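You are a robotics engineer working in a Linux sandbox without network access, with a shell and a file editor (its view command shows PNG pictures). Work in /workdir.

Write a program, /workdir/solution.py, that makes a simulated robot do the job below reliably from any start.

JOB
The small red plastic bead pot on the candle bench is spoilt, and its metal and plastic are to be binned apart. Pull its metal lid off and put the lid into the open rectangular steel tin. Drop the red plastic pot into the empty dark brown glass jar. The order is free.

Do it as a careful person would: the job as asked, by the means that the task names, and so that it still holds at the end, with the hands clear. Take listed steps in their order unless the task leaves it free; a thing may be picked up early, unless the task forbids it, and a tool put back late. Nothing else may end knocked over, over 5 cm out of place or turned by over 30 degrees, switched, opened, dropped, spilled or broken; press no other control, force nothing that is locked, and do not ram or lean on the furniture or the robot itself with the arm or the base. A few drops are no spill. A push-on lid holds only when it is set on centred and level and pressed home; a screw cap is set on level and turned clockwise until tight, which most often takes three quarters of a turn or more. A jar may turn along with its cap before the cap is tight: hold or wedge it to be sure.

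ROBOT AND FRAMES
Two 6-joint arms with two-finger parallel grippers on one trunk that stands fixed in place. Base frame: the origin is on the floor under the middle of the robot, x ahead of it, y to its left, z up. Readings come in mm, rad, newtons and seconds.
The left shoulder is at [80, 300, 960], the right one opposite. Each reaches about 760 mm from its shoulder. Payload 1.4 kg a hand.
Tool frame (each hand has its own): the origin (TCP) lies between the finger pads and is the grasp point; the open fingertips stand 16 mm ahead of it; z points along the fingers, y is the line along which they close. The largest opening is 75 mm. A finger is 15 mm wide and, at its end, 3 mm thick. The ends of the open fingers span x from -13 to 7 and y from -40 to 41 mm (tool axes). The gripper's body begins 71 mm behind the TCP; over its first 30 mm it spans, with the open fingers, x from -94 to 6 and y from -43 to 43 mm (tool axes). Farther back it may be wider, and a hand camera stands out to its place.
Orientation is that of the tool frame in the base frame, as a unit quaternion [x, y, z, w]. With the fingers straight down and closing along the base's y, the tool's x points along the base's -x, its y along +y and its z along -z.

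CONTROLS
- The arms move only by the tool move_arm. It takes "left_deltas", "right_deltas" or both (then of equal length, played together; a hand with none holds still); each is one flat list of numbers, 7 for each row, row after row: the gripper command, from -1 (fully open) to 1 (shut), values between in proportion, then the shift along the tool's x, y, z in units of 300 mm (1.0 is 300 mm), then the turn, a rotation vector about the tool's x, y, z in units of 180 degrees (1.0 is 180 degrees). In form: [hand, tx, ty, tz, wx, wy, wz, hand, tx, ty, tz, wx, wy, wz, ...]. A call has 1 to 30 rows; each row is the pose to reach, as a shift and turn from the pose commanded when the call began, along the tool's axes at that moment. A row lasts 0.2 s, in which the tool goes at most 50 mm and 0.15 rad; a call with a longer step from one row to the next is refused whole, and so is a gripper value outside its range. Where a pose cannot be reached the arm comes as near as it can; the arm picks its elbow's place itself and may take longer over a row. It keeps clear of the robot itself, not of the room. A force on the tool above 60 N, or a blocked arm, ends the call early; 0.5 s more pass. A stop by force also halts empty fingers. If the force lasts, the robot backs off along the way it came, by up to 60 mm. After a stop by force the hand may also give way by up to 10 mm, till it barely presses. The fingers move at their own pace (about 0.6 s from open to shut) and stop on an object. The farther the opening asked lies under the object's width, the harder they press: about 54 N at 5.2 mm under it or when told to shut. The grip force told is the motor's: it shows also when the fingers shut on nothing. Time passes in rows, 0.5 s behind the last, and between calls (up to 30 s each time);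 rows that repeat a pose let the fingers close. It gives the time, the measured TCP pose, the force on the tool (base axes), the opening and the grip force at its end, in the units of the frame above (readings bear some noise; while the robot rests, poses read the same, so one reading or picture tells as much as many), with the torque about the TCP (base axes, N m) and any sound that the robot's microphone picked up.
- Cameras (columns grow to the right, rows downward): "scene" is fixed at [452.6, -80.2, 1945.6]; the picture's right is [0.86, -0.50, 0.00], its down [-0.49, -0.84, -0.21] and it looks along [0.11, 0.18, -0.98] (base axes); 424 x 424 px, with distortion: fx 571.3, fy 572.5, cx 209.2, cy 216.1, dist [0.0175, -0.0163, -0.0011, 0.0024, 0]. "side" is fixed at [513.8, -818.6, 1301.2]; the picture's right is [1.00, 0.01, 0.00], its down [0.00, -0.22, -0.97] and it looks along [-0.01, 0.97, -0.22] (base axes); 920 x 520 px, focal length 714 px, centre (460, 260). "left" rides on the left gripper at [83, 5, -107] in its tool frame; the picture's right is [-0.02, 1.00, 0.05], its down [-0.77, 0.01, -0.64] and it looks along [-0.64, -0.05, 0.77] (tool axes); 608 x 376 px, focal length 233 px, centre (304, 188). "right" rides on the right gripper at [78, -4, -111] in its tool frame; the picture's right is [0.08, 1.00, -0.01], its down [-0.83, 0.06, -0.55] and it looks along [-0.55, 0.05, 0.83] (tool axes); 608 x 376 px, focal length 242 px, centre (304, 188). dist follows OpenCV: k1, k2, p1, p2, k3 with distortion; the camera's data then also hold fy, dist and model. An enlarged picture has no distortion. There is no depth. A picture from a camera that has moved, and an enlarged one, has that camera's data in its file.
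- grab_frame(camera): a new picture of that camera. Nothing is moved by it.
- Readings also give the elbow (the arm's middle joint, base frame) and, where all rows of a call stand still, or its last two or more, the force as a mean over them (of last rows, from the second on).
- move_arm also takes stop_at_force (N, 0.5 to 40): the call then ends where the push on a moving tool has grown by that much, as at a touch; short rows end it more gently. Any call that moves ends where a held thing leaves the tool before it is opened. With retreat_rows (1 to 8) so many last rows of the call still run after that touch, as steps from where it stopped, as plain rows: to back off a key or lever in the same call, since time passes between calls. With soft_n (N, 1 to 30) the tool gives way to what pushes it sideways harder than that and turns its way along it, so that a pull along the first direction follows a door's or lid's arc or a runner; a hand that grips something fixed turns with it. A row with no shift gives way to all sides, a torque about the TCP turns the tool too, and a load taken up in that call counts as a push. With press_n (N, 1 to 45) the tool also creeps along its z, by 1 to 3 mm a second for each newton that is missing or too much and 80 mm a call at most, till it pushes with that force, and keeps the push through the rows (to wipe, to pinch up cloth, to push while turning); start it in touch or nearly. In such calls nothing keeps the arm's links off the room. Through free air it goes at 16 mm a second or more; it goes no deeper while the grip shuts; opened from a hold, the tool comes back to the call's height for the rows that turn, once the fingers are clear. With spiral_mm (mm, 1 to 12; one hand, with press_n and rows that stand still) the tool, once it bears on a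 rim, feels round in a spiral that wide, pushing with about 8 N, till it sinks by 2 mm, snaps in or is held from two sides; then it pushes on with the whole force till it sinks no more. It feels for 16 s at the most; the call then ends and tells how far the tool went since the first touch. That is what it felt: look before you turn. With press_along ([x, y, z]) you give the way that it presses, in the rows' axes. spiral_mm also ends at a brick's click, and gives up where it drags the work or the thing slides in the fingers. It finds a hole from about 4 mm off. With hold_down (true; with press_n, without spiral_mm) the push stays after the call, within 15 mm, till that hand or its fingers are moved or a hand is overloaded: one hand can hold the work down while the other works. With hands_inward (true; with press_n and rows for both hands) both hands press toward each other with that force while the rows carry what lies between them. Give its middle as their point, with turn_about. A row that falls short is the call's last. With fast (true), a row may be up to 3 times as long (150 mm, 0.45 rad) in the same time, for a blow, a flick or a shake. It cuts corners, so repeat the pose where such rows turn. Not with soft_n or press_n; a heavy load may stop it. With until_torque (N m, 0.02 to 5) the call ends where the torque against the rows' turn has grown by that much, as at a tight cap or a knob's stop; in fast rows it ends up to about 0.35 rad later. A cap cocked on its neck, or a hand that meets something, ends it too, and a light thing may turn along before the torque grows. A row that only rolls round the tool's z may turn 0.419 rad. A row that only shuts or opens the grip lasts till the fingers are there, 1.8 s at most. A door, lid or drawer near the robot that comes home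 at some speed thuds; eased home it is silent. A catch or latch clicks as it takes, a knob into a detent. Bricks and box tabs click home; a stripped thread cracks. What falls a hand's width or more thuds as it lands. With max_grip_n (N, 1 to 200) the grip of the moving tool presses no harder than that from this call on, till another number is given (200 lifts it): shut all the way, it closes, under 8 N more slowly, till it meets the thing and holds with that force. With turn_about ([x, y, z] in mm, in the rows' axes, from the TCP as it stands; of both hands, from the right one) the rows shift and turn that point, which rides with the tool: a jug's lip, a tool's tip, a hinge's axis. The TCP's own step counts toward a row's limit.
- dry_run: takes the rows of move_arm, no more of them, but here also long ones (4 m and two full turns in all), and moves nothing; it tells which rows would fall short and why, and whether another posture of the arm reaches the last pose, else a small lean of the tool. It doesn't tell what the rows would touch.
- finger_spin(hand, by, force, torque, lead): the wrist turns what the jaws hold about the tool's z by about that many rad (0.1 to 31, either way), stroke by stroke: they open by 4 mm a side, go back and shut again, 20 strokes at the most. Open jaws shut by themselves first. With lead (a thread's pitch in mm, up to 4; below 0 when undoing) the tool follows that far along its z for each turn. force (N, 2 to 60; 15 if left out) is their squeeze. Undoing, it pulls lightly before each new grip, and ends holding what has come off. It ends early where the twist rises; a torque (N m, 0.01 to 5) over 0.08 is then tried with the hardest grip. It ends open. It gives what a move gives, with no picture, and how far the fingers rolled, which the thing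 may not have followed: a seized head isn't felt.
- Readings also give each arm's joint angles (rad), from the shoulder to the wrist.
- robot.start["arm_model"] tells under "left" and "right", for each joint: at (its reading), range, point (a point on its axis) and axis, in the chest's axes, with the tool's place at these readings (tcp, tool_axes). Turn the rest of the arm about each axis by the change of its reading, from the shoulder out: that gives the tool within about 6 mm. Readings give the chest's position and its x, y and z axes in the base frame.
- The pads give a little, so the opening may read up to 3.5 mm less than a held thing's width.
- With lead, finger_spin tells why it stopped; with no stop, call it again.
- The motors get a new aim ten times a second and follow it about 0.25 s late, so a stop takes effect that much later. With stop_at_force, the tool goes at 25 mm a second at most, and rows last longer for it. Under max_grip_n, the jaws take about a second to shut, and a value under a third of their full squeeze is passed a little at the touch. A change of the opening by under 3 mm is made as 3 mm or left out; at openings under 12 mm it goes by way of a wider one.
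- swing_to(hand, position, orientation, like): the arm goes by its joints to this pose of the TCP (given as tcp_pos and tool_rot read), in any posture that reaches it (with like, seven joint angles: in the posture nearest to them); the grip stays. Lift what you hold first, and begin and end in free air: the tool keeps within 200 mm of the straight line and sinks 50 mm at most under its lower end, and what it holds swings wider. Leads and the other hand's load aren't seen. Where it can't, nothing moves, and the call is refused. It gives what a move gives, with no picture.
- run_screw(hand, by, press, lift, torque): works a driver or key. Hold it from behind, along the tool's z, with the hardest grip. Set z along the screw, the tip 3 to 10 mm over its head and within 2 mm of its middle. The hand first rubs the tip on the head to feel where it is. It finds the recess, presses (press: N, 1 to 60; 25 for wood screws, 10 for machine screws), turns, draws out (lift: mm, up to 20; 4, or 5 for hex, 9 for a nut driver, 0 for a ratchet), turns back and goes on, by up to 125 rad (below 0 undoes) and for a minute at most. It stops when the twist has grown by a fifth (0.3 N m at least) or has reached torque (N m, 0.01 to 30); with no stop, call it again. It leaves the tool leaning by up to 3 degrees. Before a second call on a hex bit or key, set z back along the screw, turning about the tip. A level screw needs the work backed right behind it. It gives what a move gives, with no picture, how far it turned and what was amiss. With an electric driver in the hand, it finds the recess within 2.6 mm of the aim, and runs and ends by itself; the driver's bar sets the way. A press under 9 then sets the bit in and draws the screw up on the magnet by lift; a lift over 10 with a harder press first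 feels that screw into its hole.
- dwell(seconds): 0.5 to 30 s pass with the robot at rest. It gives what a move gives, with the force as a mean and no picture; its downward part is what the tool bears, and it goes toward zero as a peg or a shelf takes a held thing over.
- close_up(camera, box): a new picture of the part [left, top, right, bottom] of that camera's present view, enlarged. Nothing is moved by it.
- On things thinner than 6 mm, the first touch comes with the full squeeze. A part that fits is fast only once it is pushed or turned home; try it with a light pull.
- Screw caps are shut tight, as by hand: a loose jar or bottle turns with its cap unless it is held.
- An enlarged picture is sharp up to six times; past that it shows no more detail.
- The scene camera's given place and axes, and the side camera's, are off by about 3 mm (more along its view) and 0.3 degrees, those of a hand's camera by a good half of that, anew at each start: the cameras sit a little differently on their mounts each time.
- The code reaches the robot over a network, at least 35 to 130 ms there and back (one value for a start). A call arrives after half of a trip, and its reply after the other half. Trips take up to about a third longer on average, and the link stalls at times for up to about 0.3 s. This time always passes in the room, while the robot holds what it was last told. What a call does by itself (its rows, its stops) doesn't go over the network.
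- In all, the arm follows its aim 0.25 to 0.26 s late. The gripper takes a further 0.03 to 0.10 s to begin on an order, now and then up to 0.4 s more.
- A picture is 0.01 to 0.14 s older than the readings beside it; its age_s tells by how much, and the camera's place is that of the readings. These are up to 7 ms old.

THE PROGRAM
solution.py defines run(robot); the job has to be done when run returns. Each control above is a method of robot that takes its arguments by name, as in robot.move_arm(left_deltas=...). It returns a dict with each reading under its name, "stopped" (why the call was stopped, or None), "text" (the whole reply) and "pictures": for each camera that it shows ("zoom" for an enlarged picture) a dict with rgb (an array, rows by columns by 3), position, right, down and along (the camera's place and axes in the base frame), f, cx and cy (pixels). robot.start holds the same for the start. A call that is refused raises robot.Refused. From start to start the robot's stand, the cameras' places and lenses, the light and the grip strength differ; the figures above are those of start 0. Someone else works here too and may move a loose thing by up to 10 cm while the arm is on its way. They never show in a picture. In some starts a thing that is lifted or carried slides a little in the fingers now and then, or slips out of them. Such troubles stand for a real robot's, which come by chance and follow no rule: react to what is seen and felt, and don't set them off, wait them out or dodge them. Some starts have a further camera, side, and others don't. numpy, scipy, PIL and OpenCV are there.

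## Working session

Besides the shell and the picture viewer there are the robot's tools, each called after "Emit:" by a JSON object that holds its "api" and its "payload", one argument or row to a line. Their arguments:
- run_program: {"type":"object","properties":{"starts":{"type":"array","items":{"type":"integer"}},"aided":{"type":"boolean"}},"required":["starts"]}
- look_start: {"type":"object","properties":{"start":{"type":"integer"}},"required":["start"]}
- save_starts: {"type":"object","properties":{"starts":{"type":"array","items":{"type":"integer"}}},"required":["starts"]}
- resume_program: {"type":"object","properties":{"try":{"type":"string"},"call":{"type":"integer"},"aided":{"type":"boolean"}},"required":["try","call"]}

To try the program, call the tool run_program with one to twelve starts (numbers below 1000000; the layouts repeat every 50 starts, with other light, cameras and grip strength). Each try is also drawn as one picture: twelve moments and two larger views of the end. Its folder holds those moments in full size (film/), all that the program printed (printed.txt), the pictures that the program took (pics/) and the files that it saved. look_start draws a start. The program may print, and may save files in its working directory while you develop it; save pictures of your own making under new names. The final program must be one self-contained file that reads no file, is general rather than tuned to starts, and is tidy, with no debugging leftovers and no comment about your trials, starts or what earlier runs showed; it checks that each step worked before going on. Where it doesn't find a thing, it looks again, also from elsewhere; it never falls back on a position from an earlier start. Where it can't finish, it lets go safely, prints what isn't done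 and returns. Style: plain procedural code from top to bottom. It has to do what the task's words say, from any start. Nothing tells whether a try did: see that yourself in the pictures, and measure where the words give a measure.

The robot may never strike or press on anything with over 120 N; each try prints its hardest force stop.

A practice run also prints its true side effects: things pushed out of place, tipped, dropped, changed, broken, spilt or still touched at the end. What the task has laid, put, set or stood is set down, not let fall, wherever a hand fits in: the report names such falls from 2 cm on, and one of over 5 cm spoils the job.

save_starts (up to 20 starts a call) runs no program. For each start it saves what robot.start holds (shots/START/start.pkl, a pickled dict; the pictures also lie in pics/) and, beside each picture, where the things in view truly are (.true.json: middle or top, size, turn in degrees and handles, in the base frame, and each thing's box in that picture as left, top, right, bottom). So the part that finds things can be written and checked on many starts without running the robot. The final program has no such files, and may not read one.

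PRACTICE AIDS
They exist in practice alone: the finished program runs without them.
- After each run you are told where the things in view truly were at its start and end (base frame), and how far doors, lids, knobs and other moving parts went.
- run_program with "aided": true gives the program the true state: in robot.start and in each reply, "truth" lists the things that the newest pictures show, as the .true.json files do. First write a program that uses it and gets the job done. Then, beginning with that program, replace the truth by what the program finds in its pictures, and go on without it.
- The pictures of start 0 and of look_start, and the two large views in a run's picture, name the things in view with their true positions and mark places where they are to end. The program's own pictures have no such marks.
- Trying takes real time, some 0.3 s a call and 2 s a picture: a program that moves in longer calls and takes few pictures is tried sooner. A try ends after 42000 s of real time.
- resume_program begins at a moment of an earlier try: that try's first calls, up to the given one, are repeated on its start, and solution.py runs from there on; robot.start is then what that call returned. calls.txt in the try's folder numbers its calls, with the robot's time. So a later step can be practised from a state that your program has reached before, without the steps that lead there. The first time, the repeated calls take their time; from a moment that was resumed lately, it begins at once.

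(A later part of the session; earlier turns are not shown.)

View /workdir/v.png

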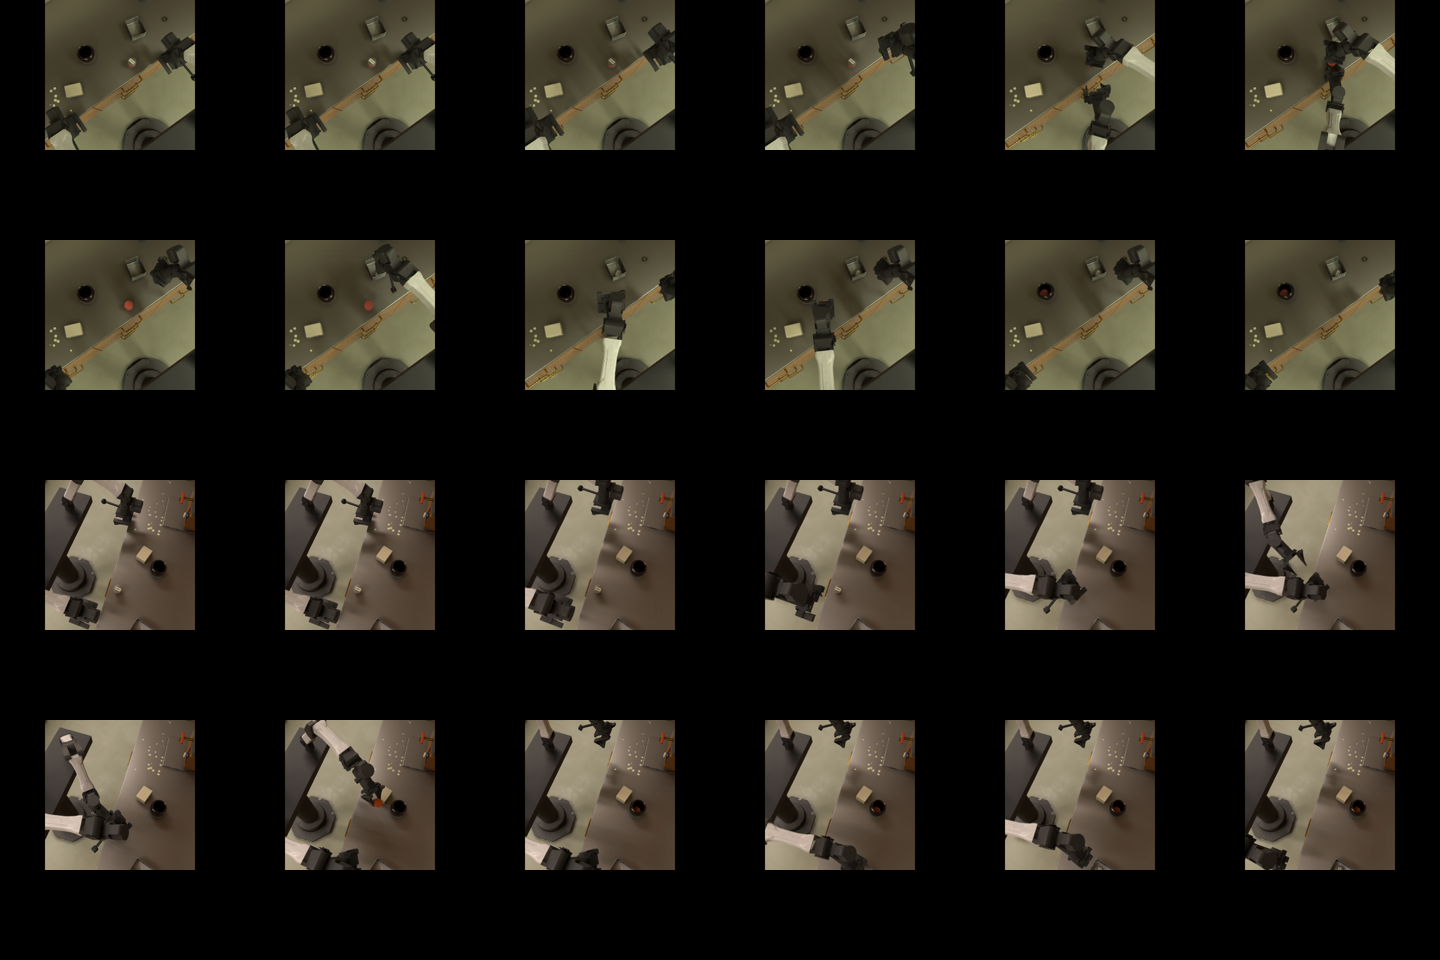

